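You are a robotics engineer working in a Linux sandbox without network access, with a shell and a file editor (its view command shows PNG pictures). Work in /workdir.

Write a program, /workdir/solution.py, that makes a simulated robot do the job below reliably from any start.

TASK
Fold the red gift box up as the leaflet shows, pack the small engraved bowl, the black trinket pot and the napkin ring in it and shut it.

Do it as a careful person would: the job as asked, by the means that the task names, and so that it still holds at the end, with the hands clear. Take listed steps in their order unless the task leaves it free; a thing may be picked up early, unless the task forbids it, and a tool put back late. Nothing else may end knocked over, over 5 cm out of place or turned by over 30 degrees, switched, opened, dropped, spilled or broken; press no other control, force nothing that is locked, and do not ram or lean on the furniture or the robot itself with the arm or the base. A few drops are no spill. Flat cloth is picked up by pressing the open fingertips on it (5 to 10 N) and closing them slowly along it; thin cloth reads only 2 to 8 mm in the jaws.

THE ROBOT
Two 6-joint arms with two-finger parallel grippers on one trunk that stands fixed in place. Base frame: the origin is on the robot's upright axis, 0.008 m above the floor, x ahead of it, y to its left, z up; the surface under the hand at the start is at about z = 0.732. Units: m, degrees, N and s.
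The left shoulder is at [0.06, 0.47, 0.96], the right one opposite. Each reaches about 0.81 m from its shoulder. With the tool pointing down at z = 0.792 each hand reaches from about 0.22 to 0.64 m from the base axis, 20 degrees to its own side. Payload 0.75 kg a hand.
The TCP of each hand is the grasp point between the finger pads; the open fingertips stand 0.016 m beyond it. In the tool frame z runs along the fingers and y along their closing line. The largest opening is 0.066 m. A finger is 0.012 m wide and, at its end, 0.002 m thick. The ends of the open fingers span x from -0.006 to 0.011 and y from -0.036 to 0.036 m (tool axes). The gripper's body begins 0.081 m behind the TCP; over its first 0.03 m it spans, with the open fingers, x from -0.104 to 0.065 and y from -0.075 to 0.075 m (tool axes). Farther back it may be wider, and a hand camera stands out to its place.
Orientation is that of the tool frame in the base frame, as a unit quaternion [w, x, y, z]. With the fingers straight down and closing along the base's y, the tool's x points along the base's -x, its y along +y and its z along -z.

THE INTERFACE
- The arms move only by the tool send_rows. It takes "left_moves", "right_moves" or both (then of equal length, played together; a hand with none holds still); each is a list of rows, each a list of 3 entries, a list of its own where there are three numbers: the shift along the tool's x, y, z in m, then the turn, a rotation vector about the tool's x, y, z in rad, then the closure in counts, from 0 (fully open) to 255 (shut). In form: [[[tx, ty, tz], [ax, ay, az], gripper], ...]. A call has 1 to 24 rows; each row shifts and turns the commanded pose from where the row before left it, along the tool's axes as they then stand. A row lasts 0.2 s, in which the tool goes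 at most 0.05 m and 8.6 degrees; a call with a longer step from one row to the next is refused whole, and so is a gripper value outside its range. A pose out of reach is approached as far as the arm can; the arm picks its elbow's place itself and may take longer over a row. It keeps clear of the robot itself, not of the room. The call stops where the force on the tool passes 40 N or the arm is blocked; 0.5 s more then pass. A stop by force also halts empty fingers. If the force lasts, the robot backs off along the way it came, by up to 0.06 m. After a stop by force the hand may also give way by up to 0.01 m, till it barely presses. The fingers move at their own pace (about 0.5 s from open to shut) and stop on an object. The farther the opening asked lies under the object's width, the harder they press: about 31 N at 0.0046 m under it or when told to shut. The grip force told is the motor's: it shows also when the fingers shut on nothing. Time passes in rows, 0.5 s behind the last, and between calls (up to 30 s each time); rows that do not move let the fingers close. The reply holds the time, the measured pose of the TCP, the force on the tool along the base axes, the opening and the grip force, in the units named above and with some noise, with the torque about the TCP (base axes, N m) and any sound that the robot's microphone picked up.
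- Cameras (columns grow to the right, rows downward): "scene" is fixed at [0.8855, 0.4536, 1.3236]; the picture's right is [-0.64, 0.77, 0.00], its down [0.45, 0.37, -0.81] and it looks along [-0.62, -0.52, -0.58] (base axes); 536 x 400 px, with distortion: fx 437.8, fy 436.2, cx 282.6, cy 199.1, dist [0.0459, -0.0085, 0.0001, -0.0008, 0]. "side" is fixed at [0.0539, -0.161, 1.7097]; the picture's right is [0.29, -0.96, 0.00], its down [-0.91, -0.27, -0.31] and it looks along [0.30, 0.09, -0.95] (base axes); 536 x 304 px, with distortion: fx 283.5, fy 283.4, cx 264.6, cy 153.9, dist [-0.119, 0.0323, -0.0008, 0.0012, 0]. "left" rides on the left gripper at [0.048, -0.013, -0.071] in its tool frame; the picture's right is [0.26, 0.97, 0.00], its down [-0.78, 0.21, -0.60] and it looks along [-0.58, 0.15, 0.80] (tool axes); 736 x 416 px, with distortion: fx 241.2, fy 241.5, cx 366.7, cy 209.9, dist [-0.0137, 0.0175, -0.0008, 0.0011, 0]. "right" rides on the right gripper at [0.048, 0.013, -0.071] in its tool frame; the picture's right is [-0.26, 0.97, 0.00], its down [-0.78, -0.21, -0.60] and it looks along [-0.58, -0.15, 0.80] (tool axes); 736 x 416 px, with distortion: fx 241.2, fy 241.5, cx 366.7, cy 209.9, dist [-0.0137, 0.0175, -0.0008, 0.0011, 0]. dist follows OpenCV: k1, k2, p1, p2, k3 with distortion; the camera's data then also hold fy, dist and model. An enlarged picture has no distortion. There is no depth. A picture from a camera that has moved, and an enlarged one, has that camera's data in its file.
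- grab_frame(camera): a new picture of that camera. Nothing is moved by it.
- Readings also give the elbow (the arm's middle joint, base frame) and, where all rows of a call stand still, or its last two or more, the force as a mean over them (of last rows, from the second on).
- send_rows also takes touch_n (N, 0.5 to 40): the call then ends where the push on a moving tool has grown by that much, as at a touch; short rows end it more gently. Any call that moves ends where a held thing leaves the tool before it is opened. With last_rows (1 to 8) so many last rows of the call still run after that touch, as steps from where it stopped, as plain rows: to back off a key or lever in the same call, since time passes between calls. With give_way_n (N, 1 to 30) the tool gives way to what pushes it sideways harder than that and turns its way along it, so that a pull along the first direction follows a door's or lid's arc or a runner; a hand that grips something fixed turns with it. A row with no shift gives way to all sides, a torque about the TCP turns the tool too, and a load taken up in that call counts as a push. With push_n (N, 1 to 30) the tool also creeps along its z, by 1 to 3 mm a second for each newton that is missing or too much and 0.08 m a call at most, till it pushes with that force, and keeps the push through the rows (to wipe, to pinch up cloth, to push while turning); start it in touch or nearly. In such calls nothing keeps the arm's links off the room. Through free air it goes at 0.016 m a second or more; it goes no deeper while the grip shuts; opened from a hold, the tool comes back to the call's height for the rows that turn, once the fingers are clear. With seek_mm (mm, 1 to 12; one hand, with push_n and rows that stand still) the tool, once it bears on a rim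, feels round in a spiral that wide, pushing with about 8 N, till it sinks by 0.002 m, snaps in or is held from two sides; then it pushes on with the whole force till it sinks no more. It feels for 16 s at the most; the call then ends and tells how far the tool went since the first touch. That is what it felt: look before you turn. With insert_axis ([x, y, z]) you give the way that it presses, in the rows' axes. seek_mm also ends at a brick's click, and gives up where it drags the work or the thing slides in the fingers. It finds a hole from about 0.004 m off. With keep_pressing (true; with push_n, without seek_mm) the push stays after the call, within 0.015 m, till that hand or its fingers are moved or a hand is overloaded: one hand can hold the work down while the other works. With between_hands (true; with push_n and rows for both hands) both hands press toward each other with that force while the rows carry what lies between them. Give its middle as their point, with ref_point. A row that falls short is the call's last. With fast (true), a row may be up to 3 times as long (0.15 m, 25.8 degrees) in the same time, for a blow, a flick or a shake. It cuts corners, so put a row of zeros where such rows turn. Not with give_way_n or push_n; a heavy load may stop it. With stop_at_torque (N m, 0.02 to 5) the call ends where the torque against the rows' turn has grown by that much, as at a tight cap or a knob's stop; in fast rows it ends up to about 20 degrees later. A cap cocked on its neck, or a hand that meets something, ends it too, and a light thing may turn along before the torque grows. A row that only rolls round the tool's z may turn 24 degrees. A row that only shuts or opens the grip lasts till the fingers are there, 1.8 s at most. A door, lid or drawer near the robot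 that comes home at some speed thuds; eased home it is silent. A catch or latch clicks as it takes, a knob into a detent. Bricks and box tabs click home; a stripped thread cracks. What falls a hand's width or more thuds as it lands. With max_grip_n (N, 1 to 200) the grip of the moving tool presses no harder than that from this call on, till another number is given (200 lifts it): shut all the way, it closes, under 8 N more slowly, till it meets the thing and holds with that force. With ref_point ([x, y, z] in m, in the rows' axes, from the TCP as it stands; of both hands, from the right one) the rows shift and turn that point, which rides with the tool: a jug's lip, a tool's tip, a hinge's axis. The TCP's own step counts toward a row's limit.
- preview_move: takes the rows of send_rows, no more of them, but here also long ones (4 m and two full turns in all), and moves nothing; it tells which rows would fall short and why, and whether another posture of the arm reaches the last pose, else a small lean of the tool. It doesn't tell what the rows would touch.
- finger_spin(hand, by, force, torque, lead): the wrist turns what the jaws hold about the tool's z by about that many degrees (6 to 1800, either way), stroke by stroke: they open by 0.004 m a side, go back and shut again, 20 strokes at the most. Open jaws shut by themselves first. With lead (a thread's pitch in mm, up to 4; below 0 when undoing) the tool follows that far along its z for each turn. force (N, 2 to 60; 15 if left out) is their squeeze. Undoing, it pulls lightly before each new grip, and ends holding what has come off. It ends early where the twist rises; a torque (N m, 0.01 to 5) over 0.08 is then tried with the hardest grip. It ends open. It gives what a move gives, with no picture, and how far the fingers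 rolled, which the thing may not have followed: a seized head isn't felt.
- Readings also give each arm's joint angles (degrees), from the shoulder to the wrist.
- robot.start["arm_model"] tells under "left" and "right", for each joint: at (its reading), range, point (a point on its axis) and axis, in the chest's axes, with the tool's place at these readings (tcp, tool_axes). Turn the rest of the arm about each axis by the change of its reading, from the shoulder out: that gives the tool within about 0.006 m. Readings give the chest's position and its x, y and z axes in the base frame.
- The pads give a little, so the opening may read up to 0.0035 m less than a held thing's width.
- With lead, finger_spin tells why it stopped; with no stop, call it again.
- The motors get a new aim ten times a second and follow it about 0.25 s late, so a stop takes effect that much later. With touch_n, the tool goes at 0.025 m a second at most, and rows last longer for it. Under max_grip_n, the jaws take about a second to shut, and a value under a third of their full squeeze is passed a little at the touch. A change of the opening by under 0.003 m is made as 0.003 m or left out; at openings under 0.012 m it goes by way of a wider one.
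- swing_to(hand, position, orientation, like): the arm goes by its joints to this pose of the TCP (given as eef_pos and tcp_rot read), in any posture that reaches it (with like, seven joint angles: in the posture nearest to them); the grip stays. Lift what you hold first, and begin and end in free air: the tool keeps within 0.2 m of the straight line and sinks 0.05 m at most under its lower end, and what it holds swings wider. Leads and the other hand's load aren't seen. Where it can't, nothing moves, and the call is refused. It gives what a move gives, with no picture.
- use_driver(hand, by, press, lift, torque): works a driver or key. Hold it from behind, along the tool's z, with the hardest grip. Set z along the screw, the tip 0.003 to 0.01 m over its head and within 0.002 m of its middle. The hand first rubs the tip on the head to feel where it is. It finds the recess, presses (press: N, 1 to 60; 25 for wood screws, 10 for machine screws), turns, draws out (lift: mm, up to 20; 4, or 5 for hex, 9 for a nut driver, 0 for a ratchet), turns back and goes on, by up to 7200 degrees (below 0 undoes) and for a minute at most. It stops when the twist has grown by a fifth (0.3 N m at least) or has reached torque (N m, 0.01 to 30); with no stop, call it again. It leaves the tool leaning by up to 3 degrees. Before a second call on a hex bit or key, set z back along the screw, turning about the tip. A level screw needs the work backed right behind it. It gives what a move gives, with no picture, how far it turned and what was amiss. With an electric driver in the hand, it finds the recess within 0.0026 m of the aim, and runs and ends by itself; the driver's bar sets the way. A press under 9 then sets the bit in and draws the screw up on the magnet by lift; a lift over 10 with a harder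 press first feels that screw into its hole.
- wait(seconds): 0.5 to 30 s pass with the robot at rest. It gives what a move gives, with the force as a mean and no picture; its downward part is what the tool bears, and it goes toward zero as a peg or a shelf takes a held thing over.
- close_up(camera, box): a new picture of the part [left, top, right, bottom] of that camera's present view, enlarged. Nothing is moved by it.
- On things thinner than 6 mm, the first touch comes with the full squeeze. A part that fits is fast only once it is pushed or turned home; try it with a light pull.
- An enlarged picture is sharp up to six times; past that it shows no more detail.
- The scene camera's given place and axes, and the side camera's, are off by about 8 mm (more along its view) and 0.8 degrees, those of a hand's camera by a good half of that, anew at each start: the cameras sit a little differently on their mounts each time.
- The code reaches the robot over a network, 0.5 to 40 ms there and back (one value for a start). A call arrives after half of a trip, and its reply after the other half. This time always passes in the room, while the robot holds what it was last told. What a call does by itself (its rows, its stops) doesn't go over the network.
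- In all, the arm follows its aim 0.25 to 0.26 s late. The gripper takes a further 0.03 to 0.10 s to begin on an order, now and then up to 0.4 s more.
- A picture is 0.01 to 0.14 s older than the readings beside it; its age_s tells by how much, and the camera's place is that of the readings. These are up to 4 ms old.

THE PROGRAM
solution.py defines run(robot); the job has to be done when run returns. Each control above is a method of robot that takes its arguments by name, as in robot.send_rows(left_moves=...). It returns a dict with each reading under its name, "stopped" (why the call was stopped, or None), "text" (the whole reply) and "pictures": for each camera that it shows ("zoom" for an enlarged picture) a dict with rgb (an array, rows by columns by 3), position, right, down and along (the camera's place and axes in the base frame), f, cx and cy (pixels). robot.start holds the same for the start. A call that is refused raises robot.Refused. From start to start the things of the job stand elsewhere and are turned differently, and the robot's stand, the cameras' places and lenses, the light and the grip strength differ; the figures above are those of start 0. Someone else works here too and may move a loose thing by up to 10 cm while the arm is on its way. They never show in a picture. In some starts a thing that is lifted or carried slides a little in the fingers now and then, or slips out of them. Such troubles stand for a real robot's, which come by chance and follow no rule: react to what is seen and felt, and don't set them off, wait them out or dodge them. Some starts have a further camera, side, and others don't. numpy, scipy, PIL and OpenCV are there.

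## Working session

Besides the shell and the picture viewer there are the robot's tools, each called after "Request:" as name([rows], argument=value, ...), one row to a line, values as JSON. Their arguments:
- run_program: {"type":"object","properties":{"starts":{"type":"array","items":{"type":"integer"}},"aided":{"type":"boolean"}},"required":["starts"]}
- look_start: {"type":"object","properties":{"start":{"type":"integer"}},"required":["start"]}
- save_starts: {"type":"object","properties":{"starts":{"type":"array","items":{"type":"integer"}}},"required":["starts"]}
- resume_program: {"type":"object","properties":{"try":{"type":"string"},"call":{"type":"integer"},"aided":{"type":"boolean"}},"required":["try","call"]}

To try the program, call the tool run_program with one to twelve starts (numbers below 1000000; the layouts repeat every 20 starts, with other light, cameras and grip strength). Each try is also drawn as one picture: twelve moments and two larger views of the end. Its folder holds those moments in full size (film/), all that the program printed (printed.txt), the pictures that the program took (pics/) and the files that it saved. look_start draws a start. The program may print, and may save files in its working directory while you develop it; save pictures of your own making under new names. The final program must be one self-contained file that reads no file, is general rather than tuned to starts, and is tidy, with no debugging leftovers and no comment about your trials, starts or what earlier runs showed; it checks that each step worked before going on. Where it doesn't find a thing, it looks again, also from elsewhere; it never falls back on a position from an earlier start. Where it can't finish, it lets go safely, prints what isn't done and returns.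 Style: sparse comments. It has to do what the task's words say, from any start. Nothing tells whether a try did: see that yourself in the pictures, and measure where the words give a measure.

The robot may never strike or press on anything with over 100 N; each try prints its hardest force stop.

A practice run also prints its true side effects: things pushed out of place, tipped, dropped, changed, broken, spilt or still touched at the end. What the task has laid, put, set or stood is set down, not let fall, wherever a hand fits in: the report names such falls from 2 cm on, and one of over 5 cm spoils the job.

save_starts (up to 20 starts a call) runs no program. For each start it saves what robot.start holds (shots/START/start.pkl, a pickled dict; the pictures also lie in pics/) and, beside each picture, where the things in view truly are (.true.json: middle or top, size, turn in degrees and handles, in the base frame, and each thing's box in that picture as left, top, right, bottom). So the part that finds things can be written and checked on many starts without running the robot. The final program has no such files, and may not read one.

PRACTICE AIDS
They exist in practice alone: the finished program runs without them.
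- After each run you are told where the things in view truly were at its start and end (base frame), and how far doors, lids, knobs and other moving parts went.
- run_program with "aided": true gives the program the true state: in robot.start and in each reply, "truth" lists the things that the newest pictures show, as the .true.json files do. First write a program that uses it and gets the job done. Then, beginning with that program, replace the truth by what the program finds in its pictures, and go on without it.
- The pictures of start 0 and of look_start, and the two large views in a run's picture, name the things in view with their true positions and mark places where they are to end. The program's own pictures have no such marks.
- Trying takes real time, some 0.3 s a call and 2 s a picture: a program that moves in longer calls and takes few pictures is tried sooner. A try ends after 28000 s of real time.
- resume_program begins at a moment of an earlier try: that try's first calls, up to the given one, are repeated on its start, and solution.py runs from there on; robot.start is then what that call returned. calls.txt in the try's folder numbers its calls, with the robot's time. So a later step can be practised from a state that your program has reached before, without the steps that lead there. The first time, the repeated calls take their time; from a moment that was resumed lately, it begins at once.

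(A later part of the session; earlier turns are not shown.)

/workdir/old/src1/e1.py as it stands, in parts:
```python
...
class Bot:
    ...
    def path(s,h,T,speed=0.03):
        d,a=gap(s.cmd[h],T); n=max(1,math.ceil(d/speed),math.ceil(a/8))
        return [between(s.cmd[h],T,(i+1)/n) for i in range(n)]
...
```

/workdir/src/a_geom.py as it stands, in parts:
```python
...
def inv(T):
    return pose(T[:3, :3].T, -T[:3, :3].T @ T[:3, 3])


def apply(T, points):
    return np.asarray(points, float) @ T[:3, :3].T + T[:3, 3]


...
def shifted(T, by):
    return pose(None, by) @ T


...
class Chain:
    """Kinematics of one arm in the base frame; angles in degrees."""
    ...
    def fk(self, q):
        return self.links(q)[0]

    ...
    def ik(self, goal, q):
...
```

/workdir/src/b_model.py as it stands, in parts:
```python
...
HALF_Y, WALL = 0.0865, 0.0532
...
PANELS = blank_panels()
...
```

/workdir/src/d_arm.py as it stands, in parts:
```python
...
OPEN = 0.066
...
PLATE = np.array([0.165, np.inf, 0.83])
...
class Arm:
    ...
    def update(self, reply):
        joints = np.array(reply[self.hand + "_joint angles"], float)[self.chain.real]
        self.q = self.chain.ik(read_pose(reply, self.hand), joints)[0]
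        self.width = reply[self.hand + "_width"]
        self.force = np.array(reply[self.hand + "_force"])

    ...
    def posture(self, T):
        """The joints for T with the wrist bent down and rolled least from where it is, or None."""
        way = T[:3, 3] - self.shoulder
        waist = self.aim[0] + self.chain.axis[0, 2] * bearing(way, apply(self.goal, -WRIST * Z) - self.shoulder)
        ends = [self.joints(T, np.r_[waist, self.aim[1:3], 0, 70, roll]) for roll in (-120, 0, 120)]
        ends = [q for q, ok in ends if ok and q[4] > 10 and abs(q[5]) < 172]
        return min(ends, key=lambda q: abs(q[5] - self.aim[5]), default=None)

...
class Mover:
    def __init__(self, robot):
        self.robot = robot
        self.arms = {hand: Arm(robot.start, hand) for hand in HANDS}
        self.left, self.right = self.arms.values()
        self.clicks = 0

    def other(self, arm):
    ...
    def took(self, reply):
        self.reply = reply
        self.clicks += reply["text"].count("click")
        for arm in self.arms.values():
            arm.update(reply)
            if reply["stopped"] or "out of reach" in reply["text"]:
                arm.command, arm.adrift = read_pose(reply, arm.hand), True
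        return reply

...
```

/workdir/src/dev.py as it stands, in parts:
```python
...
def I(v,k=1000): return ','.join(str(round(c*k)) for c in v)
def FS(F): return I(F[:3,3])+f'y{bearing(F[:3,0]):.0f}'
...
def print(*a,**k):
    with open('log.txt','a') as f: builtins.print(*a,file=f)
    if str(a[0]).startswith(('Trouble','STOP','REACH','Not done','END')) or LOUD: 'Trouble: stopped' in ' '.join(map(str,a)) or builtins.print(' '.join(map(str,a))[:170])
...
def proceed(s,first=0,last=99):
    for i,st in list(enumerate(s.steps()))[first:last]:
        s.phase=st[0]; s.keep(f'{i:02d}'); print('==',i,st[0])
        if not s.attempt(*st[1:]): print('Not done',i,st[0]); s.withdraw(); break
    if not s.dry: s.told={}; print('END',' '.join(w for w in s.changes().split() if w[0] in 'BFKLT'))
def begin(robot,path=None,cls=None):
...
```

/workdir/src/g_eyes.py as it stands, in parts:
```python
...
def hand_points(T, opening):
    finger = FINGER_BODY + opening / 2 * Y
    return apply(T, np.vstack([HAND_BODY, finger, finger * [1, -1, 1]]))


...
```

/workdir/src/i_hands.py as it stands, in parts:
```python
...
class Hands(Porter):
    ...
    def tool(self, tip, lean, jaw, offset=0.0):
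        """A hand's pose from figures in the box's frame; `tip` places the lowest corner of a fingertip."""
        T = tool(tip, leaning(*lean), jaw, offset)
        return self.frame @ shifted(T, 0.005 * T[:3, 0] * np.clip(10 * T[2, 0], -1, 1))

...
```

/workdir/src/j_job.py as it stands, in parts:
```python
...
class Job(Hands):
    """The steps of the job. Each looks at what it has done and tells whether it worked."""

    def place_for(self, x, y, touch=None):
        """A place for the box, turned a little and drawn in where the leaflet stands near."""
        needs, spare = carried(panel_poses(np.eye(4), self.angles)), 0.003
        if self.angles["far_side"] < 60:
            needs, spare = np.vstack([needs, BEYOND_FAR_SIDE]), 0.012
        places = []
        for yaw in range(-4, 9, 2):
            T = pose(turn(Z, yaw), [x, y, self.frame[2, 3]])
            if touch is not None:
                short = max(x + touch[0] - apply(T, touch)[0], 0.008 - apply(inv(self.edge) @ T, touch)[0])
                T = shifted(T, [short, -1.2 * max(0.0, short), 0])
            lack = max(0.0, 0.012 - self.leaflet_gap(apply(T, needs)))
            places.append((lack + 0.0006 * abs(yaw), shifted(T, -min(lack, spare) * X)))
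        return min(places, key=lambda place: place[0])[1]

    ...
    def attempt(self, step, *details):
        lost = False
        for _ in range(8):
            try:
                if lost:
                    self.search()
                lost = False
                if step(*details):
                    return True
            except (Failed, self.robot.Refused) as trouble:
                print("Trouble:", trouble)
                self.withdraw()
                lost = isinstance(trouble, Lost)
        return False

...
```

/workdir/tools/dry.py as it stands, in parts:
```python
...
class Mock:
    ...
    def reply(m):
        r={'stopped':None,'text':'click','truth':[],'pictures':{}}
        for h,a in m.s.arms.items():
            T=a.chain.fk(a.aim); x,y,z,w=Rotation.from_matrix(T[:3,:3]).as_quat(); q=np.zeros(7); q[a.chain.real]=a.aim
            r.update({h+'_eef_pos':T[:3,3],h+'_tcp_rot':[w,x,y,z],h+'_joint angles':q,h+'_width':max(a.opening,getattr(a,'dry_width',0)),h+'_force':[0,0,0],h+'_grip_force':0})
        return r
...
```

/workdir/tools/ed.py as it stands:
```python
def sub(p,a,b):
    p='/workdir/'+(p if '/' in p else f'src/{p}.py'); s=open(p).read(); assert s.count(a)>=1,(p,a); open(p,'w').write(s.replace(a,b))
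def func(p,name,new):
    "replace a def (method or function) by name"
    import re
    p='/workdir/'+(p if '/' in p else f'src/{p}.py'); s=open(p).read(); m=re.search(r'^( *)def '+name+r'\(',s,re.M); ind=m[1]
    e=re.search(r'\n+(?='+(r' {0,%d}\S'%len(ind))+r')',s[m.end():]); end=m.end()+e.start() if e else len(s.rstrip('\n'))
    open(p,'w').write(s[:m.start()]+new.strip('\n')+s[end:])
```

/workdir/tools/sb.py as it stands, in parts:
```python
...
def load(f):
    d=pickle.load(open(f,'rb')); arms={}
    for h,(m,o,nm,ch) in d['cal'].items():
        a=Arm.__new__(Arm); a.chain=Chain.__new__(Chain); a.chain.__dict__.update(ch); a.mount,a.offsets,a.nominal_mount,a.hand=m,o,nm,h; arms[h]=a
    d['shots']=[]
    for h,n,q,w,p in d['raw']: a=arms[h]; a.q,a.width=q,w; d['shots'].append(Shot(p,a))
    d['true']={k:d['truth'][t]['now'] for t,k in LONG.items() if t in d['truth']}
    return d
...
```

View /tmp/a.png

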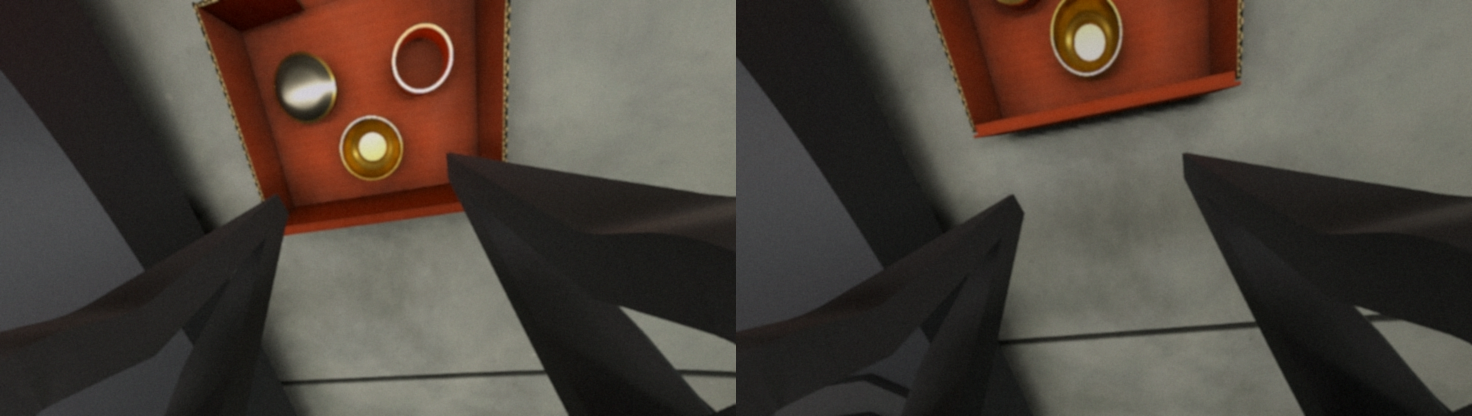

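View /workdir/runs/132_start738/film.png

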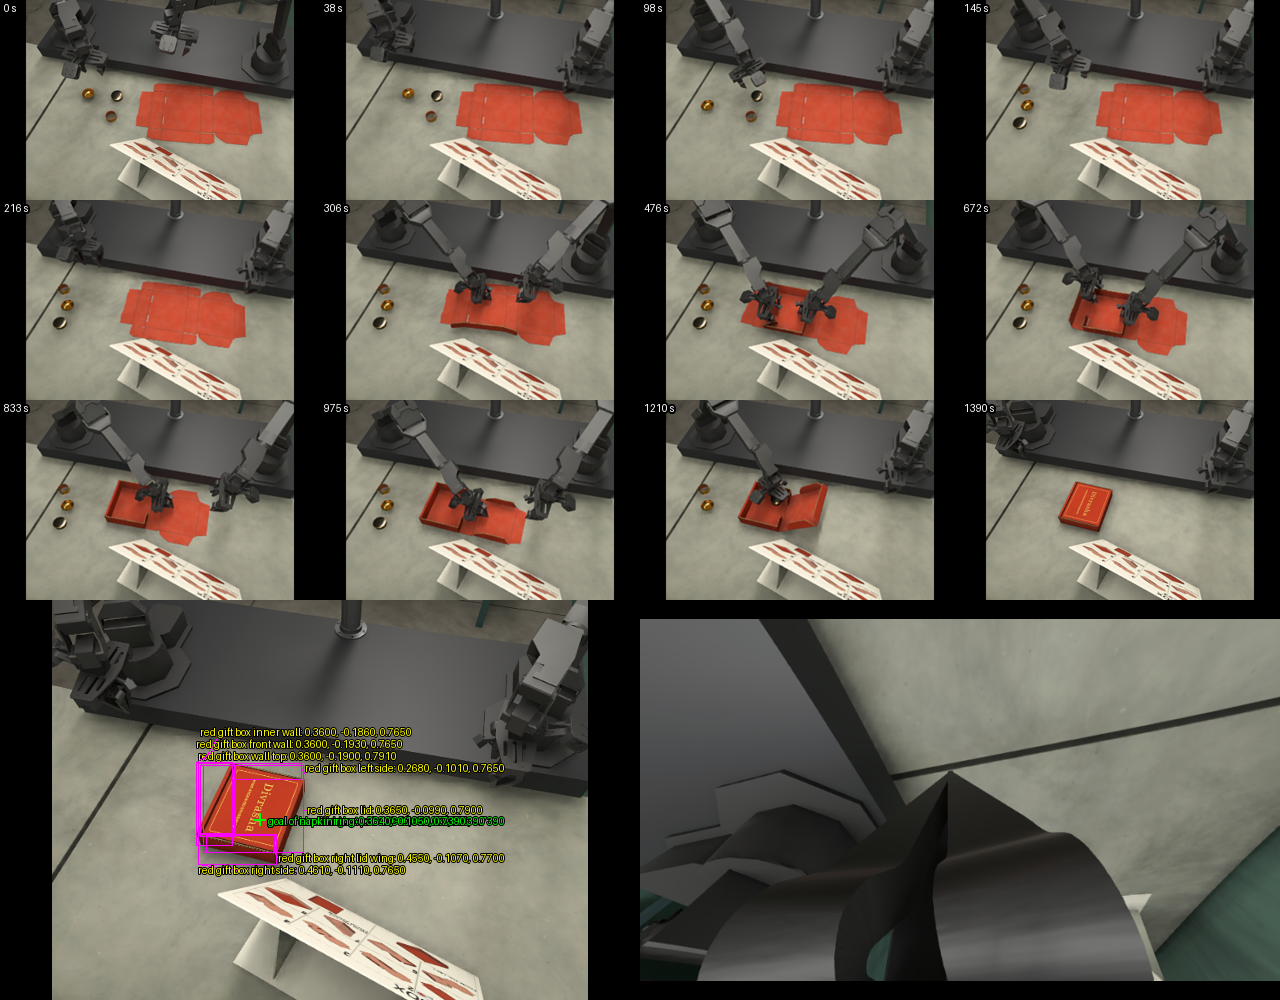

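```bash
cd /workdir; sed -n '420,496p' runs/132_start730/calls.txt | sed 's/ s send_rows//; s/ s grab_frame/ G/' | tr '\n' ';'; cat > solution.py <<'EOF'
def run(robot):
    print(robot.start["text"][:1500])
EOF
```

```text
420 846.9;421 846.9 G;422 849.5;423 850.8;424 852.8;425 854.3;426 855.8;427 855.9 G;428 858.8;429 858.8 G;430 861.6;431 861.6 G;432 865.2;433 867.2;434 867.2 G;435 870.9;436 872.6;437 874.5;438 876.3;439 878.3;440 879.5;441 880.6;442 882.0;443 883.1;444 884.2;445 886.1;446 889.8;447 889.8 G;448 891.5;449 894.0;450 895.8;451 895.8 G;452 898.6;453 900.1;454 901.9;455 904.8;456 905.6 s swing_to;457 909.6;458 910.4 s swing_to;459 912.7;460 912.7 G;461 915.9;462 915.9 G;463 918.7;464 919.8;465 921.9;466 923.5;467 925.0;468 925.0 G;469 927.8;470 927.8 G;471 930.6;472 930.6 G;473 934.2;474 935.9;475 935.9 G;476 939.4;477 941.1;478 943.0;479 944.7;480 946.9;481 948.1;482 949.8;483 953.6;484 953.6 G;485 955.3;486 957.9;487 959.6;488 959.6 G;489 962.5;490 964.0;491 965.8;492 968.7;493 969.5 s swing_to;494 973.4;495 974.2 s swing_to;496 976.6;
```

Request:
resume_program(try="132_start730", call=452, aided=true)

```text
start 730: the program ran to its end; ended at 899 s after 0 calls; force stops 0; side effects: bx box lid is still touched; picture: runs/133_start730/film.png
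truly, at the start (base frame, m): red gift box middle [0.343, 0.128, 0.745], turned 20.0 degrees; small engraved bowl middle [0.274, -0.149, 0.756], turned -125.0 degrees; red gift box inside top [0.342, 0.13, 0.746], turned 20.0 degrees; black trinket pot middle [0.416, -0.207, 0.755], turned 72.0 degrees; napkin ring middle [0.535, -0.049, 0.755], turned 116.0 degrees; red gift box back wall middle [0.304, 0.234, 0.745], turned to -0.0 degrees (shut 90.0, open 0.0); red gift box left side middle [0.227, 0.086, 0.745], turned to 0.0 degrees (shut 90.0, open 0.0); red gift box left back ear middle [0.189, 0.192, 0.745], turned to 0.0 degrees (shut 90.0, open 0.0); red gift box front wall middle [0.381, 0.021, 0.745], turned to -0.0 degrees (shut 90.0, open 0.0); red gift box left front ear middle [0.265, -0.02, 0.745], turned to -0.0 degrees (shut 90.0, open 0.0); red gift box right side middle [0.459, 0.17, 0.745], turned to 0.0 degrees (shut 90.0, open 0.0); red gift box right back ear middle [0.42, 0.276, 0.745], turned to 0.0 degrees (shut 90.0, open 0.0); red gift box wall top middle [0.391, -0.007, 0.745], turned to -0.0 degrees (shut 90.0, open 0.0); red gift box inner wall middle [0.401, -0.034, 0.745], turned to -0.0 degrees (shut 90.0, open 0.0); red gift box lid middle [0.267, 0.336, 0.745], turned to -0.0 degrees (shut 90.0, open 0.0); red gift box right front ear middle [0.497, 0.064, 0.745], turned to -0.0 degrees (shut 90.0, open 0.0)
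truly, at the end (base frame, m): red gift box middle [0.378, -0.104, 0.745], turned 1.0 degrees; small engraved bowl middle [0.506, -0.37, 0.756], turned -125.0 degrees; red gift box inside top [0.378, -0.102, 0.746], turned 1.0 degrees; black trinket pot middle [0.415, -0.372, 0.755], turned 73.0 degrees; napkin ring middle [0.32, -0.35, 0.755], turned 146.0 degrees; red gift box left lid wing middle [0.263, 0.119, 0.752], turned to 19.8 degrees (shut 90.0, open 0.0); red gift box lid middle [0.374, 0.117, 0.745], turned to 0.0 degrees (shut 90.0, open 0.0); red gift box back wall middle [0.376, 0.009, 0.745], turned to -0.0 degrees (shut 90.0, open 0.0); red gift box right lid wing middle [0.465, 0.122, 0.765], turned to 94.8 degrees (shut 90.0, open 0.0); red gift box right back ear middle [0.444, -0.018, 0.772], turned to 86.4 degrees (shut 90.0, open 0.0); red gift box left back ear middle [0.309, -0.02, 0.771], turned to 85.6 degrees (shut 90.0, open 0.0); red gift box lid flap middle [0.373, 0.221, 0.745], turned to 0.0 degrees (shut 90.0, open 0.0); red gift box right side middle [0.475, -0.103, 0.771], turned to 89.6 degrees (shut 90.0, open 0.0); red gift box left side middle [0.281, -0.106, 0.771], turned to 89.7 degrees (shut 90.0, open 0.0); red gift box inner wall middle [0.379, -0.184, 0.771], turned to 86.4 degrees (shut 90.0, open 0.0); red gift box wall top middle [0.379, -0.188, 0.798], turned to 92.8 degrees (shut 90.0, open 0.0)
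truly, parts that move: red gift box back wall turns from 90 (shut) to 0 (open) degrees: -0 at the start, -0.7 to 0.1 on the way, -0 at the end; red gift box left side turns from 90 (shut) to 0 (open) degrees: 0 at the start, 0 to 146.8 on the way, 89.7 at the end; red gift box left back ear turns from 90 (shut) to 0 (open) degrees: 0 at the start, -27.9 to 146.2 on the way, 85.6 at the end; red gift box front wall turns from 90 (shut) to 0 (open) degrees: -0 at the start, -0 to 90.5 on the way, 89.5 at the end; red gift box left front ear turns from 90 (shut) to 0 (open) degrees: -0 at the start, -27.9 to 146.5 on the way, 89.6 at the end; red gift box right side turns from 90 (shut) to 0 (open) degrees: 0 at the start, 0 to 146.6 on the way, 89.6 at the end; red gift box right back ear turns from 90 (shut) to 0 (open) degrees: 0 at the start, -27.9 to 147.9 on the way, 86.4 at the end; red gift box wall top turns from 90 (shut) to 0 (open) degrees: -0 at the start, -1.3 to 107.8 on the way, 92.8 at the end
clock: 898.6
left_eef_pos: [0.2574, 0.1679, 0.7699]
left_tcp_rot: [-0.023, -0.705, 0.705, -0.071]
left_force: [-0.8, -2.0, 2.7]
left_wrist_torque: [0.1, 0.06, -0.03]
left_width: 0.0658
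left_grip_force: 0.0
left_joint angles: [56.3, 21.5, 0.0, 124.9, 2.4, 25.1, 144.1]
left_elbow: [0.1521, 0.333, 1.2169]
left hand out of reach, approached as far as the arm can: row 11 (row 11: the arm would meet the robot's body; short by 0.008 m and 0.0 degrees)
right_eef_pos: [0.3801, 0.0635, 0.7599]
right_tcp_rot: [-0.197, 0.67, 0.691, 0.184]
right_force: [3.9, 8.4, 22.8]
right_wrist_torque: [0.35, -0.22, -0.11]
right_width: 0.0
right_grip_force: 26.0
right_joint angles: [52.9, 55.2, 0.0, 65.2, 32.1, 39.1, 119.5]
right_elbow: [0.229, -0.2471, 1.0821]
left joints allow a turn about the tool's z of: [190.0, -30.0]
right joints allow a turn about the tool's z of: [50.0, -290.0]
chest position: [-0.0002, 0.0002, 0.96]
chest axes: [[1.0, 0.0, 0.0002], [0.0, 1.0, -0.0001], [-0.0002, 0.0001, 1.0]]
```

```bash
cd /workdir; ./bfinal; cat > /tmp/pl.py <<'EOF'
import sys; sys.path.insert(0,'/workdir/tools')
from sb import *
for R in sorted(glob.glob('runs/10[5-9]_*')+glob.glob('runs/11[23]_*')+glob.glob('runs/122_*')+glob.glob('runs/131_*')):
    out=''
    for name,across,length,lean in (('near_side',.06,WALL,0),('near_wing',.265,.046,10)):
        for f in sorted(glob.glob(R+'/see*.pkl')):
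            d=pickle.load(open(f,'rb'))
            if name in d['folded']: break
        else: continue
        m,o,nm,ch=d['cal']['left']; c=Chain.__new__(Chain); c.__dict__.update(ch)
        s=Job.__new__(Job); s.frame=d['frame']
        _,hinge,axis,_=PANELS[name]; out_=np.cross(Z,axis)
        T=s.tool(hinge+across*Y+(length*.98+.01)*out_+.002*Z,(-5,lean),-X,OPEN/2)
        q=min((c.ik(T,np.array([56,21,125,0,25,r],float)) for r in (144,)),key=lambda a:0)[0]
        P=c.fk(q-o); pts=hand_points(P,OPEN); p0=hand_points(T,OPEN); i=(pts-PLATE).max(1).argmin()
        out+=f" {name[5:]} {FS(s.frame)} tcp{P[0,3]*1000:.0f} dx{(pts[:,0].min()-p0[:,0].min())*1000:.0f} corner{I(pts[i][[0,2]])} |"
    if out: print(R[5:8],R[-3:],out)
EOF
python3 /tmp/pl.py; rm -f log.txt
```

```text
1712 solution.py
105 400  side 400,-32,731y-0 tcp267 dx-7 corner180,845 | wing 388,-103,731y0 tcp269 dx-4 corner183,844 |
105 401  side 398,-31,734y-0 tcp271 dx-0 corner186,848 | wing 385,-102,734y0 tcp269 dx-1 corner183,843 |
105 403  side 402,-31,741y0 tcp274 dx1 corner191,854 | wing 385,-104,741y0 tcp270 dx2 corner184,847 |
105 405  side 401,-31,737y0 tcp269 dx-3 corner185,850 | wing 384,-102,737y0 tcp268 dx-1 corner182,844 |
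105 408  side 396,-36,748y-0 tcp265 dx-8 corner178,837 | wing 386,-103,748y-0 tcp269 dx-5 corner182,842 |
105 411  side 402,-32,742y0 tcp268 dx-9 corner182,834 | wing 386,-102,742y-0 tcp267 dx-7 corner182,846 |
105 414  side 410,-42,749y-0 tcp275 dx-14 corner184,850 | wing 393,-106,749y0 tcp270 dx-10 corner182,840 |
105 427  side 401,-32,750y-0 tcp274 dx-0 corner189,845 | wing 386,-106,750y-0 tcp271 dx-0 corner187,840 |
112 501  side 399,-31,733y1 tcp271 dx-0 corner185,848 | wing 384,-100,733y0 tcp267 dx-2 corner181,842 |
112 508  side 404,-31,748y-0 tcp274 dx-7 corner187,837 | wing 387,-104,748y0 tcp270 dx-5 corner183,842 |
112 510  side 401,-31,745y0 tcp271 dx-4 corner186,840 | wing 388,-100,745y1 tcp261 dx-6 corner177,835 |
112 511  side 398,-32,742y0 tcp267 dx-7 corner181,834 | wing 388,-101,742y0 tcp266 dx-6 corner181,845 |
112 512  side 404,-36,748y4 tcp271 dx-4 corner184,842 | wing 381,-103,748y-0 tcp268 dx-1 corner182,837 |
112 513  side 401,-31,749y0 tcp275 dx5 corner194,849 | wing 384,-103,749y-0 tcp267 dx1 corner186,849 |
113 514  side 406,-42,748y0 tcp272 dx-13 corner182,835 | wing 388,-106,748y0 tcp266 dx-9 corner178,840 |
113 515  side 400,-29,748y-0 tcp263 dx-13 corner178,842 | wing 386,-100,748y0 tcp266 dx-6 corner180,841 |
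113 516  side 401,-31,743y1 tcp269 dx-2 corner186,845 | wing 385,-100,743y0 tcp267 dx-1 corner183,846 |
113 517  side 399,-30,749y0 tcp272 dx1 corner189,846 | wing 383,-103,749y-1 tcp271 dx0 corner187,840 |
113 518  side 400,-32,738y0 tcp273 dx-2 corner185,849 | wing 368,-101,738y-3 tcp264 dx-2 corner182,837 |
113 519  side 404,-31,731y1 tcp267 dx-5 corner186,851 | wing 392,-99,731y1 tcp273 dx-2 corner186,842 |
113 620  side 401,-29,733y-0 tcp267 dx-8 corner181,846 | wing 388,-100,733y-0 tcp269 dx-5 corner183,845 |
113 622  side 402,-30,732y2 tcp271 dx4 corner190,839 | wing 387,-103,732y-1 tcp275 dx1 corner191,847 |
113 623  side 403,-33,741y0 tcp276 dx3 corner193,854 | wing 387,-103,741y0 tcp274 dx2 corner187,847 |
122 710  side 401,-33,743y-0 tcp273 dx-2 corner187,853 | wing 387,-102,743y0 tcp265 dx-5 corner182,835 |
122 716  side 399,-31,744y0 tcp266 dx-4 corner183,845 | wing 386,-101,744y0 tcp267 dx-2 corner183,847 |
122 717  side 399,-32,748y-0 tcp273 dx2 corner189,845 | wing 383,-104,748y-0 tcp269 dx0 corner185,840 |
131 716  side 403,-33,744y1 tcp269 dx-4 corner186,845 | wing 389,-102,744y0 tcp270 dx-3 corner186,847 |
131 717  side 398,-32,748y0 tcp272 dx2 corner188,846 | wing 386,-103,748y1 tcp269 dx0 corner184,840 |
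131 724  side 404,-29,745y0 tcp270 dx-5 corner188,843 | wing 387,-101,745y-0 tcp266 dx-4 corner184,846 |
131 726  side 403,-30,739y0 tcp277 dx2 corner193,852 | wing 385,-101,739y-0 tcp268 dx-0 corner185,849 |
131 727  side 400,-33,751y0 tcp271 dx-2 corner186,846 | wing 389,-102,751y-0 tcp272 dx-2 corner188,841 |
131 729  side 402,-32,739y1 tcp272 dx2 corner191,844 | wing 385,-105,739y0 tcp278 dx6 corner190,845 |
```

```bash
cd /workdir; PYTHONPATH=tools python3 - <<'EOF'
from ed import *
sub('d_arm','''        self.clicks = 0
''','''        self.clicks = self.cramped = 0
''')
sub('d_arm','''        self.clicks += reply["text"].count("click")
''','''        self.clicks += reply["text"].count("click")
        self.cramped += "robot's body" in reply["text"]
''')
sub('j_job','''    def place_for(self, x, y, touch=None):''','''    def standoff(self, point):
        """The extra room that the left hand needs at this point, since the robot keeps clear of itself by its readings."""
        T = tool(point, -Z, -X)
        misread = (T - self.left.chain.fk(self.left.posture(T)))[0, 3]
        return min(0.02, max(0.0, misread) + 0.008 * self.cramped)

    def place_for(self, x, y, touch=None):''')
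sub('j_job','''                short = max(x + touch[0] - apply(T, touch)[0], 0.008 - apply(inv(self.edge) @ T, touch)[0])
''','''                point = apply(T, touch)
                short = max(x + touch[0] + self.standoff(point) - point[0], 0.008 - apply(inv(self.edge), point)[0])
''')
sub('j_job','''        lost = False
        for _ in range(8):''','''        lost, self.cramped = False, 0
        for _ in range(8):''')
EOF
cat tools/dry.py | head -n 70; ./b 'range(20)' q 2>&1 | tail -n 22 | tr '\n' ';'; echo; cat > src/x.py <<'EOF'
from dev import *  # BUILD-DROP
class D(Dev):
    def standoff(s,p): return 0.02
def run(robot): proceed(begin(robot,None,D))
EOF
./b 'range(20)' q 2>&1 | tail -n 40 | cut -c1-200; rm -f log.txt
```

```text
"dry run of solution.py against a perfect robot; prints clearances per call group"
import sys,json,glob,pickle,traceback; sys.path.insert(0,'/workdir/tools')
import numpy as np
from scipy.spatial import cKDTree
from scipy.spatial.transform import Rotation
G={'__name__':'__main__'}; exec(compile(open('/workdir/solution.py').read(),'solution.py','exec'),G)
for k in 'pose apply inv turn X Y Z PANELS NAMES panel_poses inside Failed'.split(): globals()[k]=G[k]
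def layout(n):
    d={}
    for f in sorted(glob.glob(f'/workdir/shots/{n}/pics/*.true.json')):
        for t in json.load(open(f))['things']: d.setdefault(t['name'],t)
    return d
def boxpts(x,y,z,st=8):
    g=np.stack(np.meshgrid(*[np.linspace(a,b,max(2,int((b-a)/st)+1)) for a,b in(x,y,z)],indexing='ij'),-1); m=np.ones(g.shape[:3],bool); m[1:-1,1:-1,1:-1]=0; return g[m]/1000
BODY=np.vstack([boxpts((-20,20),(-77,77),(-98,-66)),boxpts((-28,28),(-40,40),(-98,-66)),boxpts((-110,-60),(-23,23),(-135,-85)),boxpts((-60,-20),(-15,15),(-130,-110)),boxpts((38,65),(-23,23),(-90,-62)),boxpts((-30,30),(-30,30),(-220,-98))])
FING=np.array([[x,y,16-d] for d in np.r_[0:45:3,45:98:6] for e in[min(d,45)] for x in np.linspace(-2.5-.34*e,7.5+.2*e,4) for y in(.1*e,1.85+.445*e)])/1000
def fingers(w): f=FING+[0,w/2,0]; return np.vstack([f,f*[1,-1,1]])
def panelpts(k):
    o=PANELS[k][3]; lo,hi=o.min(0),o.max(0); g=np.stack(np.meshgrid(np.arange(lo[0],hi[0],.005),np.arange(lo[1],hi[1],.005)),-1).reshape(-1,2); g=g[inside(o,g)]
    e=np.vstack([np.linspace(a,b,int(np.linalg.norm(b-a)/.003)+2) for a,b in zip(o,np.roll(o,-1,0))]); g=np.vstack([g,e]); return np.c_[g,np.zeros(len(g))]
PP={k:panelpts(k) for k in NAMES}
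class Mock:
    class Refused(Exception): pass
    def __init__(m,n):
        m.start=pickle.load(open(f'/workdir/shots/{n}/start.pkl','rb')); m.lay=layout(n); m.start['truth']=list(m.lay.values()); m.log={}; m.dry=True; m.calls=0; m.rows=0
    def reply(m):
        r={'stopped':None,'text':'click','truth':[],'pictures':{}}
        for h,a in m.s.arms.items():
            T=a.chain.fk(a.aim); x,y,z,w=Rotation.from_matrix(T[:3,:3]).as_quat(); q=np.zeros(7); q[a.chain.real]=a.aim
            r.update({h+'_eef_pos':T[:3,3],h+'_tcp_rot':[w,x,y,z],h+'_joint angles':q,h+'_width':max(a.opening,getattr(a,'dry_width',0)),h+'_force':[0,0,0],h+'_grip_force':0})
        return r
    def send_rows(m,**k): m.rows+=max(len(v) for n,v in k.items() if n.endswith('moves')); return m.reply()
    def wait(m,**k): return m.reply()
    def swing_to(m,hand,like,**k):
        a=m.s.arms[hand]; a.aim=np.array(like)[a.chain.real]; return m.reply()
    def check(m):
        s=m.s; st=[f.name for f in traceback.extract_stack() if f.filename=='solution.py']; fr=[f for f in traceback.extract_stack() if f.filename=='solution.py']
        i=max(j for j,f in enumerate(fr) if f.name not in('lead_to','play','commands','go','braced','travel','land','park','let_go','<listcomp>','<dictcomp>'))
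        tag=(getattr(s,'phase',''),fr[i].name,fr[i+1].name if fr[i+1].name in('travel','park') else '')
        L=m.log.setdefault(tag,{}); P={}
        def rec(k,v): L[k]=min(L.get(k,9),v)
        ps=panel_poses(s.frame,s.angles); card=cKDTree(np.vstack([apply(ps[k],PP[k]) for k in NAMES]))
        for h,a in s.arms.items():
            T,pts,_=a.chain.links(a.aim); b=apply(T,BODY); f=apply(T,fingers(a.opening)); P[h]=np.vstack([b,f]); o=np.maximum(P[h]-[.165,9,.83],0)
            if hasattr(a,'cmd'): rec(h[0]+'cplate',np.linalg.norm(np.maximum(apply(a.cmd,BODY)-[.165,9,.83],0),axis=1).min())
            rec(h[0]+'plate',np.linalg.norm(o,axis=1).min()); rec(h[0]+'body',min(card.query(b)[0].min(),b[:,2].min()-s.frame[2,3])); rec(h[0]+'fing',card.query(f)[0].min())
            rec(h[0]+'reach',.59-max(np.linalg.norm(pts[4]-pts[1]),a.stretch(getattr(a,'cmd',T)))); rec(h[0]+'roll',(175-np.abs(a.aim[[3,5]]).max())/1000); rec(h[0]+'pitch',abs(a.aim[4])/1000)
            low=P[h][P[h][:,2]<s.frame[2,3]+.28]
            if hasattr(s,'leaflet') and len(low): rec(h[0]+'leaf',s.leaflet_gap(low))
        rec('hands',cKDTree(P['left']).query(P['right'])[0].min())
LEAF={0:(.596,.066,-7.7),1:(.662,.264,-11.9),2:(.558,.254,-7.7),3:(.632,.068,8.4),4:(.628,.322,8.4),5:(.606,.296,2.8),7:(.69,.212,2.1),8:(.628,.132,6.3),10:(.668,.086,4.9),11:(.684,.022,-8.4),12:(.53,.258,19.6),13:(.62,.138,16.8),14:(.734,.182,-4.9),15:(.604,.188,-9.1),16:(.692,.21,8.4),17:(.632,.094,6.3),18:(.562,.204,-18.2),19:(.556,.228,4.2)}
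EDGE={1:(.232,.35,-4.5),2:(.22,-.552,6.7),4:(.224,-.05,-3.1),5:(.234,-.092,7.4),7:(.242,.33,-1),14:(.242,.278,1.1),16:(.24,-.34,5.3),17:(.208,.32,-.3)}
def fake(m,n):
    F=G['trueframe'](m.start['truth']); z=F[2,3]-.0016; its=[[np.array([*m.lay[k]['centre'][:2],z+.022]),m.lay[k]['size'][0]/2-.001,k] for k in G['ITEMS'] if k in m.lay]
    class Sh:
        rgb=0
        def __init__(s,a): s.arm=a
        def lookup(s,im,P): return (np.array([[[100,50,20 if 'bowl' in min(its,key=lambda i:np.linalg.norm(i[0]-P[0,0]))[2] else 90]]]),)
    G['Dev'].shot=lambda s,a:Sh(a)
    G['fit_fingers']=lambda s:(np.zeros(6),0); G['find_box']=lambda *a:(F,1); G['calibrate']=lambda s,f:(f,[0]); G['contours']=lambda s,P,f:P[...,0]*0
    def line(s,xs,ys,h,l,most): x,y,a=(LEAF.get(n%20,(.66,.25,0)) if most>20 else EDGE.get(n%20,(.18,0,0))); return pose(turn(Z,a),[x,y,z])
    G['find_line']=line; G['find_rims']=lambda s,xs,ys,h,*a,**k_:[(1,c.copy(),r) for c,r,k in its if xs[0]<c[0]<xs[-1] and ys[0]<c[1]<ys[-1]]
    G['search_wall']=lambda s,f,a,n:{**a,**dict(zip(('back','lid'),m.s.lids.pop(0)))}
    P=G['Porter']
    if not hasattr(P,'pick0'): P.pick0,P.put0=P.pick,P.put
    def pick(s,c,*a):
        m.it=min(its,key=lambda i:np.linalg.norm(i[0]-c)); s.right.dry_width=.002 if 'bowl' in m.it[2] else 2*m.it[1]; r=P.pick0(s,c,*a); return r
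    def put(s,*a): P.put0(s,*a); s.right.dry_width=0; m.it[0]=a[2]+.022*Z
    P.pick,P.put=pick,put
def dry(n,show=True):
0 rows 4695;1 rows 4809;2 rows 4805;3 rows 4717;4 rows 4748;5 rows 4738;6 rows 4737;7 rows 4803;8 rows 4677;9 rows 4795;10 rows 4786;11 rows 4784;12 rows 4723;13 rows 4721;14 rows 4812;15 rows 4554;16 rows 4798;17 rows 4776;18 rows 4701;19 rows 4789;
0 rows 4692
1 rows 4801
2 rows 4808
3 rows 4705
4 rows 4749
5 rows 4729
6 rows 4735
Trouble: the left arm can't reach [0.3 0.  0.9]
7 rows 4811
Trouble: the left arm can't reach [0.3 0.  0.9]
8 rows 4681
9 rows 4793
10 rows 4788
11 rows 4785
Trouble: the left arm can't reach [0.3 0.  0.9]
12 rows 4739
Trouble: the left arm can't reach [0.3 0.  0.9]
13 rows 4725
14 rows 4810
Trouble: the left arm can't reach [0.3 0.  0.9]
15 rows 4561
16 rows 4798
Trouble: the left arm can't reach [0.3 0.  0.9]
17 rows 4784
18 rows 4716
19 rows 4793
```

```bash
cd /workdir; sed -n '70,100p' tools/dry.py; for so in 0.0 0.012 0.02; do sed -i -E "s/return 0\.[0-9]+$/return $so/" src/x.py; echo "=== $so"; ./b '[8]' 2>&1 | grep -E -i "near|lid|back wall|pack|Trouble" | cut -c1-150; done; rm -f log.txt
```

```text
def dry(n,show=True):
    m=Mock(n); fake(m,n); orig=G['Arm'].lead_to; cnt=[0]
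    def hook(a,T,f):
        r=a.cmd=orig(a,T,f); cnt[0]+=1
        if show and (cnt[0]%3==0 or np.abs(f-getattr(a,'f0',0)).max()>2): m.check()
        a.f0=f
        return r
    G['Arm'].lead_to=hook
    try: G['run'](m)
    except Exception: print(n,traceback.format_exc()[-900:])
    G['Arm'].lead_to=orig
    lim={'cplate':32,'plate':24,'body':16,'reach':22,'roll':8,'pitch':15,'ands':25,'leaf':15}
    for tag,L in m.log.items():
        out=' '.join(f'{k}={abs(v)*1000:.0f}' if 'xmax' in k else f'{k}={v*1000:.0f}' for k,v in L.items() if v*1000<lim.get(k[1:],-540 if 'xmax' in k else 5 if tag[2] else -1))
        if out: print(n,*tag,':',out)
    print(n,'rows',m.rows)
if __name__=='__main__':
    for n in eval(sys.argv[1]): dry(n,len(sys.argv)<3)
=== 0.0
8 the near side lift_flap travel : lcplate=31 rfing=2
8 the near side lift_flap  : lcplate=27 hands=22
8 the near side sweep_flap travel : lcplate=26 rfing=2
8 the far lid wing view  : rbody=14
8 the far lid wing hold  : rbody=14
8 the far lid wing lift_flap travel : rbody=14 rfing=2
8 the far lid wing lift_flap  : rbody=14 hands=17
8 the far lid wing hold_and_see  : rbody=14
8 the far lid wing sweep_flap travel : rfing=3
8 the far lid wing sweep_flap  : hands=25
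8 the near lid wing view  : rbody=13
8 the near lid wing hold  : rbody=13
8 the near lid wing lift_flap travel : rbody=13 rfing=2
8 the near lid wing lift_flap  : lcplate=29 rbody=13 hands=17
8 the near lid wing hold_and_see  : rbody=13
8 the near lid wing sweep_flap travel : lcplate=27 rfing=2
8 the lid flap lift_flap travel : rfing=2
8 the lid flap sweep_flap travel : rfing=2
8 the back wall see_lid park : rfing=2
8 the back wall crease_back travel : rfing=2
8 the back wall raise_lid travel : rfing=2
8 shutting the lid see_lid park : rfing=2
8 shutting the lid raise_lid travel : rfing=2
8 shutting the lid raise_lid  : lbody=9
=== 0.012
8 the near side lift_flap travel : rfing=2
8 the near side lift_flap  : hands=22
8 the near side sweep_flap travel : rfing=2
8 the far lid wing view  : rbody=14
8 the far lid wing hold  : rbody=14
8 the far lid wing lift_flap travel : rbody=14 rfing=2
8 the far lid wing lift_flap  : rbody=14 hands=17
8 the far lid wing hold_and_see  : rbody=14
8 the far lid wing sweep_flap travel : rfing=3
8 the far lid wing sweep_flap  : hands=25
8 the near lid wing view  : rbody=13
8 the near lid wing hold  : rbody=13
8 the near lid wing lift_flap travel : rbody=13 rfing=2
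8 the near lid wing lift_flap  : rbody=13 hands=17
8 the near lid wing hold_and_see  : rbody=13
8 the near lid wing sweep_flap travel : rfing=2
8 the lid flap lift_flap travel : rfing=2
8 the lid flap sweep_flap travel : rfing=2
8 the back wall see_lid park : rfing=2
8 the back wall crease_back travel : rfing=2
8 the back wall crease_back  : lreach=-4
8 the back wall raise_lid travel : rfing=2
8 packing view  : rreach=21
8 shutting the lid see_lid park : rfing=2
8 shutting the lid raise_lid travel : rfing=2
8 shutting the lid raise_lid  : lbody=7
8 shutting the lid tuck_in  : lreach=19
=== 0.02
Trouble: the left arm can't reach [0.3 0.  0.9]
8 the near side lift_flap travel : rfing=2
8 the near side lift_flap  : hands=22
8 the near side sweep_flap travel : rfing=2
8 the far lid wing view  : rbody=14
8 the far lid wing hold  : rbody=14
8 the far lid wing lift_flap travel : rbody=14 rfing=2
8 the far lid wing lift_flap  : rbody=14 hands=17
8 the far lid wing hold_and_see  : rbody=14
8 the far lid wing sweep_flap travel : rfing=3
8 the far lid wing sweep_flap  : hands=25
8 the near lid wing view  : rbody=13
8 the near lid wing hold  : rbody=13
8 the near lid wing lift_flap travel : rbody=13 rfing=2
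8 the near lid wing lift_flap  : rbody=13 hands=17
8 the near lid wing hold_and_see  : rbody=13
8 the near lid wing sweep_flap travel : rfing=2
8 the lid flap lift_flap travel : rfing=2
8 the lid flap sweep_flap travel : rfing=2
8 the back wall see_lid park : rfing=2
8 the back wall crease_back travel : rfing=2
8 the back wall crease_back  : lreach=17
8 the back wall raise_lid travel : rfing=2
8 the back wall raise_lid  : lbody=14
8 packing view  : rreach=20
8 shutting the lid see_lid park : rfing=2
8 shutting the lid raise_lid travel : rfing=2
8 shutting the lid raise_lid  : lbody=7
8 shutting the lid tuck_in  : lreach=7
8 shutting the lid shut park : lreach=20
```

```bash
cd /workdir; PYTHONPATH=tools python3 - <<'EOF'
from ed import *
sub('j_job','''                point = apply(T, touch)
                short = max(x + touch[0] + self.standoff(point) - point[0], 0.008 - apply(inv(self.edge), point)[0])
''','''                short = max(x + touch[0] - apply(T, touch)[0], 0.008 - apply(inv(self.edge) @ T, touch)[0])
''')
sub('j_job','''        places = []
        for yaw in range(-4, 9, 2):''','''        if touch is not None:
            x += self.standoff(touch + [x, y, self.table])
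        places = []
        for yaw in range(-4, 9, 2):''')
EOF
for so in 0.0 0.01 0.02; do sed -i -E "s/return 0\.[0-9]+$/return $so/" src/x.py; echo "=== $so"; ./b '[2,8,12,14,18,19]' 2>&1 | grep -E "reach|leaf|Trouble|Not done" | sed -E 's/ (.fing|.body|hands|.cplate)=-?[0-9]+//g' | cut -c1-110 | tr '\n' ';'; echo; done; rm -f log.txt
```

```text
=== 0.0
2 packing view  : rreach=21;14 the back wall crease_back  : lreach=19;18 the near side drag  : rleaf=13;18 the far lid wing lift_flap  : lleaf=8;19 packing view  : rreach=20;
=== 0.01
Still running in the background as job /tmp/bash_jobs.1000/4f67069fbc04 (pid 16355).
```

```bash
cd /workdir; J=/tmp/bash_jobs.1000/4f67069fbc04; for i in $(seq 1 110); do [ -f $J/rc ] && break; sleep 5; done; cat $J/rc 2>/dev/null || echo running; cat $J/stdout; echo; cat $J/stderr | tail -n 5; cat src/x.py; sed -n '24,52p' src/j_job.py; nproc; uptime
```

```text
0
=== 0.0
2 packing view  : rreach=21;14 the back wall crease_back  : lreach=19;18 the near side drag  : rleaf=13;18 the far lid wing lift_flap  : lleaf=8;19 packing view  : rreach=20;
=== 0.01
2 the near lid wing view  : rreach=21;2 the near lid wing hold travel : rreach=20;2 the near lid wing hold  : rreach=20;2 the near lid wing lift_flap travel : rreach=21;2 the near lid wing lift_flap  : rreach=21;2 the near lid wing hold_and_see  : rreach=21;2 the back wall crease_back  : lreach=11;8 the near lid wing view  : rreach=22;8 the near lid wing hold travel : rreach=20;8 the near lid wing hold  : rreach=21;8 the near lid wing lift_flap travel : rreach=22;8 the near lid wing lift_flap  : rreach=22;8 the near lid wing hold_and_see  : rreach=22;8 the back wall crease_back  : lreach=20;8 packing view  : rreach=21;12 the near side view  : rreach=16;12 the near side hold travel : rreach=18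;12 the near lid wing view  : rreach=22;12 the near lid wing hold travel : rreach=20;12 the near lid wing hold  : rreach=21;12 the near lid wing lift_flap travel : rreach=22;12 the near lid wing lift_flap  : rreach=22;12 the near lid wing hold_and_see  : rreach=22;12 the back wall crease_back  : lreach=20;12 packing view  : rreach=16;14 the near lid wing view  : rreach=22;14 the near lid wing hold travel : rreach=18;14 the near lid wing hold  : rreach=21;14 the near lid wing lift_flap travel : rreach=22;14 the near lid wing lift_flap  : rreach=22;14 the near lid wing hold_and_see  : rreach=22;14 the back wall crease_back  : lreach=10;14 packing view  : rreach=21;18 the near side view  : rleaf=14;18 the near side drag  : rleaf=12;18 the near side hold travel : rleaf=14;18 the near side hold  : rleaf=14;18 the near side lift_flap travel : rleaf=14;18 the near side lift_flap  : rleaf=14;18 the near side hold_and_see  : rleaf=14;18 the far lid wing lift_flap  : lleaf=8;19 the near lid wing view  : rreach=21;19 the near lid wing hold travel : rreach=20;19 the near lid wing hold  : rreach=20;19 the near lid wing lift_flap travel : rreach=21;19 the near lid wing lift_flap  : rreach=21;19 the near lid wing hold_and_see  : rreach=21;19 the back wall crease_back  : lreach=11;
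=== 0.02
2 the near side view  : rreach=16;2 the near side drag  : rreach=19;2 the near side hold travel : rreach=12;2 the near side hold  : rreach=16;2 the near side lift_flap travel : rreach=17;2 the near side lift_flap  : rreach=17;2 the near side hold_and_see  : rreach=17;2 the back ears view  : rreach=22;2 the near lid wing view  : rreach=15;2 the near lid wing hold travel : rreach=13;2 the near lid wing hold  : rreach=14;2 the near lid wing lift_flap travel : rreach=15;2 the near lid wing lift_flap  : rreach=15;2 the near lid wing hold_and_see  : rreach=15;2 the back wall crease_back  : lreach=18;2 packing view  : rreach=16;8 the near lid wing view  : rreach=16;8 the near lid wing hold travel : rreach=12;8 the near lid wing hold  : rreach=14;8 the near lid wing lift_flap travel : rreach=16;8 the near lid wing lift_flap  : rreach=16;8 the near lid wing hold_and_see  : rreach=16;8 the back wall view  : rreach=18;8 the back wall crease_back  : lreach=19;8 packing view  : rreach=9;8 packing put  : rreach=20;12 the near side view  : rreach=14;12 the near side drag  : rreach=21;12 the near side hold travel : rreach=13;12 the near side hold  : rreach=19;12 the near side lift_flap travel : rreach=19;12 the near side lift_flap  : rreach=19;12 the near side hold_and_see  : rreach=19;12 the back ears view  : rreach=21;12 the near lid wing view  : rreach=15;12 the near lid wing hold travel : rreach=12;12 the near lid wing hold  : rreach=15;12 the near lid wing lift_flap travel : rreach=15;12 the near lid wing lift_flap  : rreach=15;12 the near lid wing hold_and_see  : rreach=15;12 the back wall crease_back  : lreach=16;12 packing view  : rreach=14;14 the near side hold travel : rreach=22;14 the near lid wing view  : rreach=15;14 the near lid wing hold travel : rreach=12;14 the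 near lid wing hold  : rreach=14;14 the near lid wing lift_flap travel : rreach=15;14 the near lid wing lift_flap  : rreach=15;14 the near lid wing hold_and_see  : rreach=15;14 the back wall crease_back  : lreach=5;14 packing view  : rreach=18;18 the near side view  : rleaf=10;18 the near side drag  : rleaf=11;18 the near side hold travel : rleaf=10;18 the near side hold  : rleaf=10;18 the near side lift_flap travel : rleaf=10;18 the near side lift_flap  : rleaf=10;18 the near side hold_and_see  : rleaf=10;18 the far lid wing lift_flap travel : lleaf=12;18 the far lid wing lift_flap  : lleaf=8;19 the near side view  : rreach=22;19 the near side hold travel : rreach=18;19 the near side hold  : rreach=21;19 the near side hold_and_see  : rreach=22;19 the near lid wing view  : rreach=15;19 the near lid wing hold travel : rreach=14;19 the near lid wing hold  : rreach=14;19 the near lid wing lift_flap travel : rreach=15;19 the near lid wing lift_flap  : rreach=15;19 the near lid wing hold_and_see  : rreach=15;19 the back wall crease_back  : lreach=18;19 packing view  : rreach=16;

from dev import *  # BUILD-DROP
class D(Dev):
    def standoff(s,p): return 0.02
def run(robot): proceed(begin(robot,None,D))
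class Job(Hands):
    """The steps of the job. Each looks at what it has done and tells whether it worked."""

    def standoff(self, point):
        """The extra room that the left hand needs at this point, since the robot keeps clear of itself by its readings."""
        T = tool(point, -Z, -X)
        misread = (T - self.left.chain.fk(self.left.posture(T)))[0, 3]
        return min(0.02, max(0.0, misread) + 0.008 * self.cramped)

    def place_for(self, x, y, touch=None):
        """A place for the box, turned a little and drawn in where the leaflet stands near."""
        needs, spare = carried(panel_poses(np.eye(4), self.angles)), 0.003
        if self.angles["far_side"] < 60:
            needs, spare = np.vstack([needs, BEYOND_FAR_SIDE]), 0.012
        if touch is not None:
            x += self.standoff(touch + [x, y, self.table])
        places = []
        for yaw in range(-4, 9, 2):
            T = pose(turn(Z, yaw), [x, y, self.frame[2, 3]])
            if touch is not None:
                short = max(x + touch[0] - apply(T, touch)[0], 0.008 - apply(inv(self.edge) @ T, touch)[0])
                T = shifted(T, [short, -1.2 * max(0.0, short), 0])
            lack = max(0.0, 0.012 - self.leaflet_gap(apply(T, needs)))
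            places.append((lack + 0.0006 * abs(yaw), shifted(T, -min(lack, spare) * X)))
        return min(places, key=lambda place: place[0])[1]

    def is_at(self, target, slack):
        off = inv(target) @ self.frame
        errors = [apply(off, 0.05 * Y)[0] / 0.004, off[1, 3] / 0.007, bearing(off[:3, 0]) / 1.7]
2
 00:52:47 up 17:46,  0 users,  load average: 0.93, 0.99, 0.92
```

```bash
cd /workdir
ls runs/131_start726/10_* runs/131_start716/10_*; cat > src/x.py <<'EOF'
from dev import *  # BUILD-DROP
class Near(Dev):
    def standoff(s,p): return super().standoff(p)-0.02
class Far(Dev):
    def standoff(s,p): return 0.02
def run(robot):
    s=begin(robot,'131_start726/10',Near); s.edge=shifted(s.edge,-0.05*X); proceed(s,10,11)
EOF
./bb
```

```text
runs/131_start716/10_443.pkl
runs/131_start726/10_445.pkl
```

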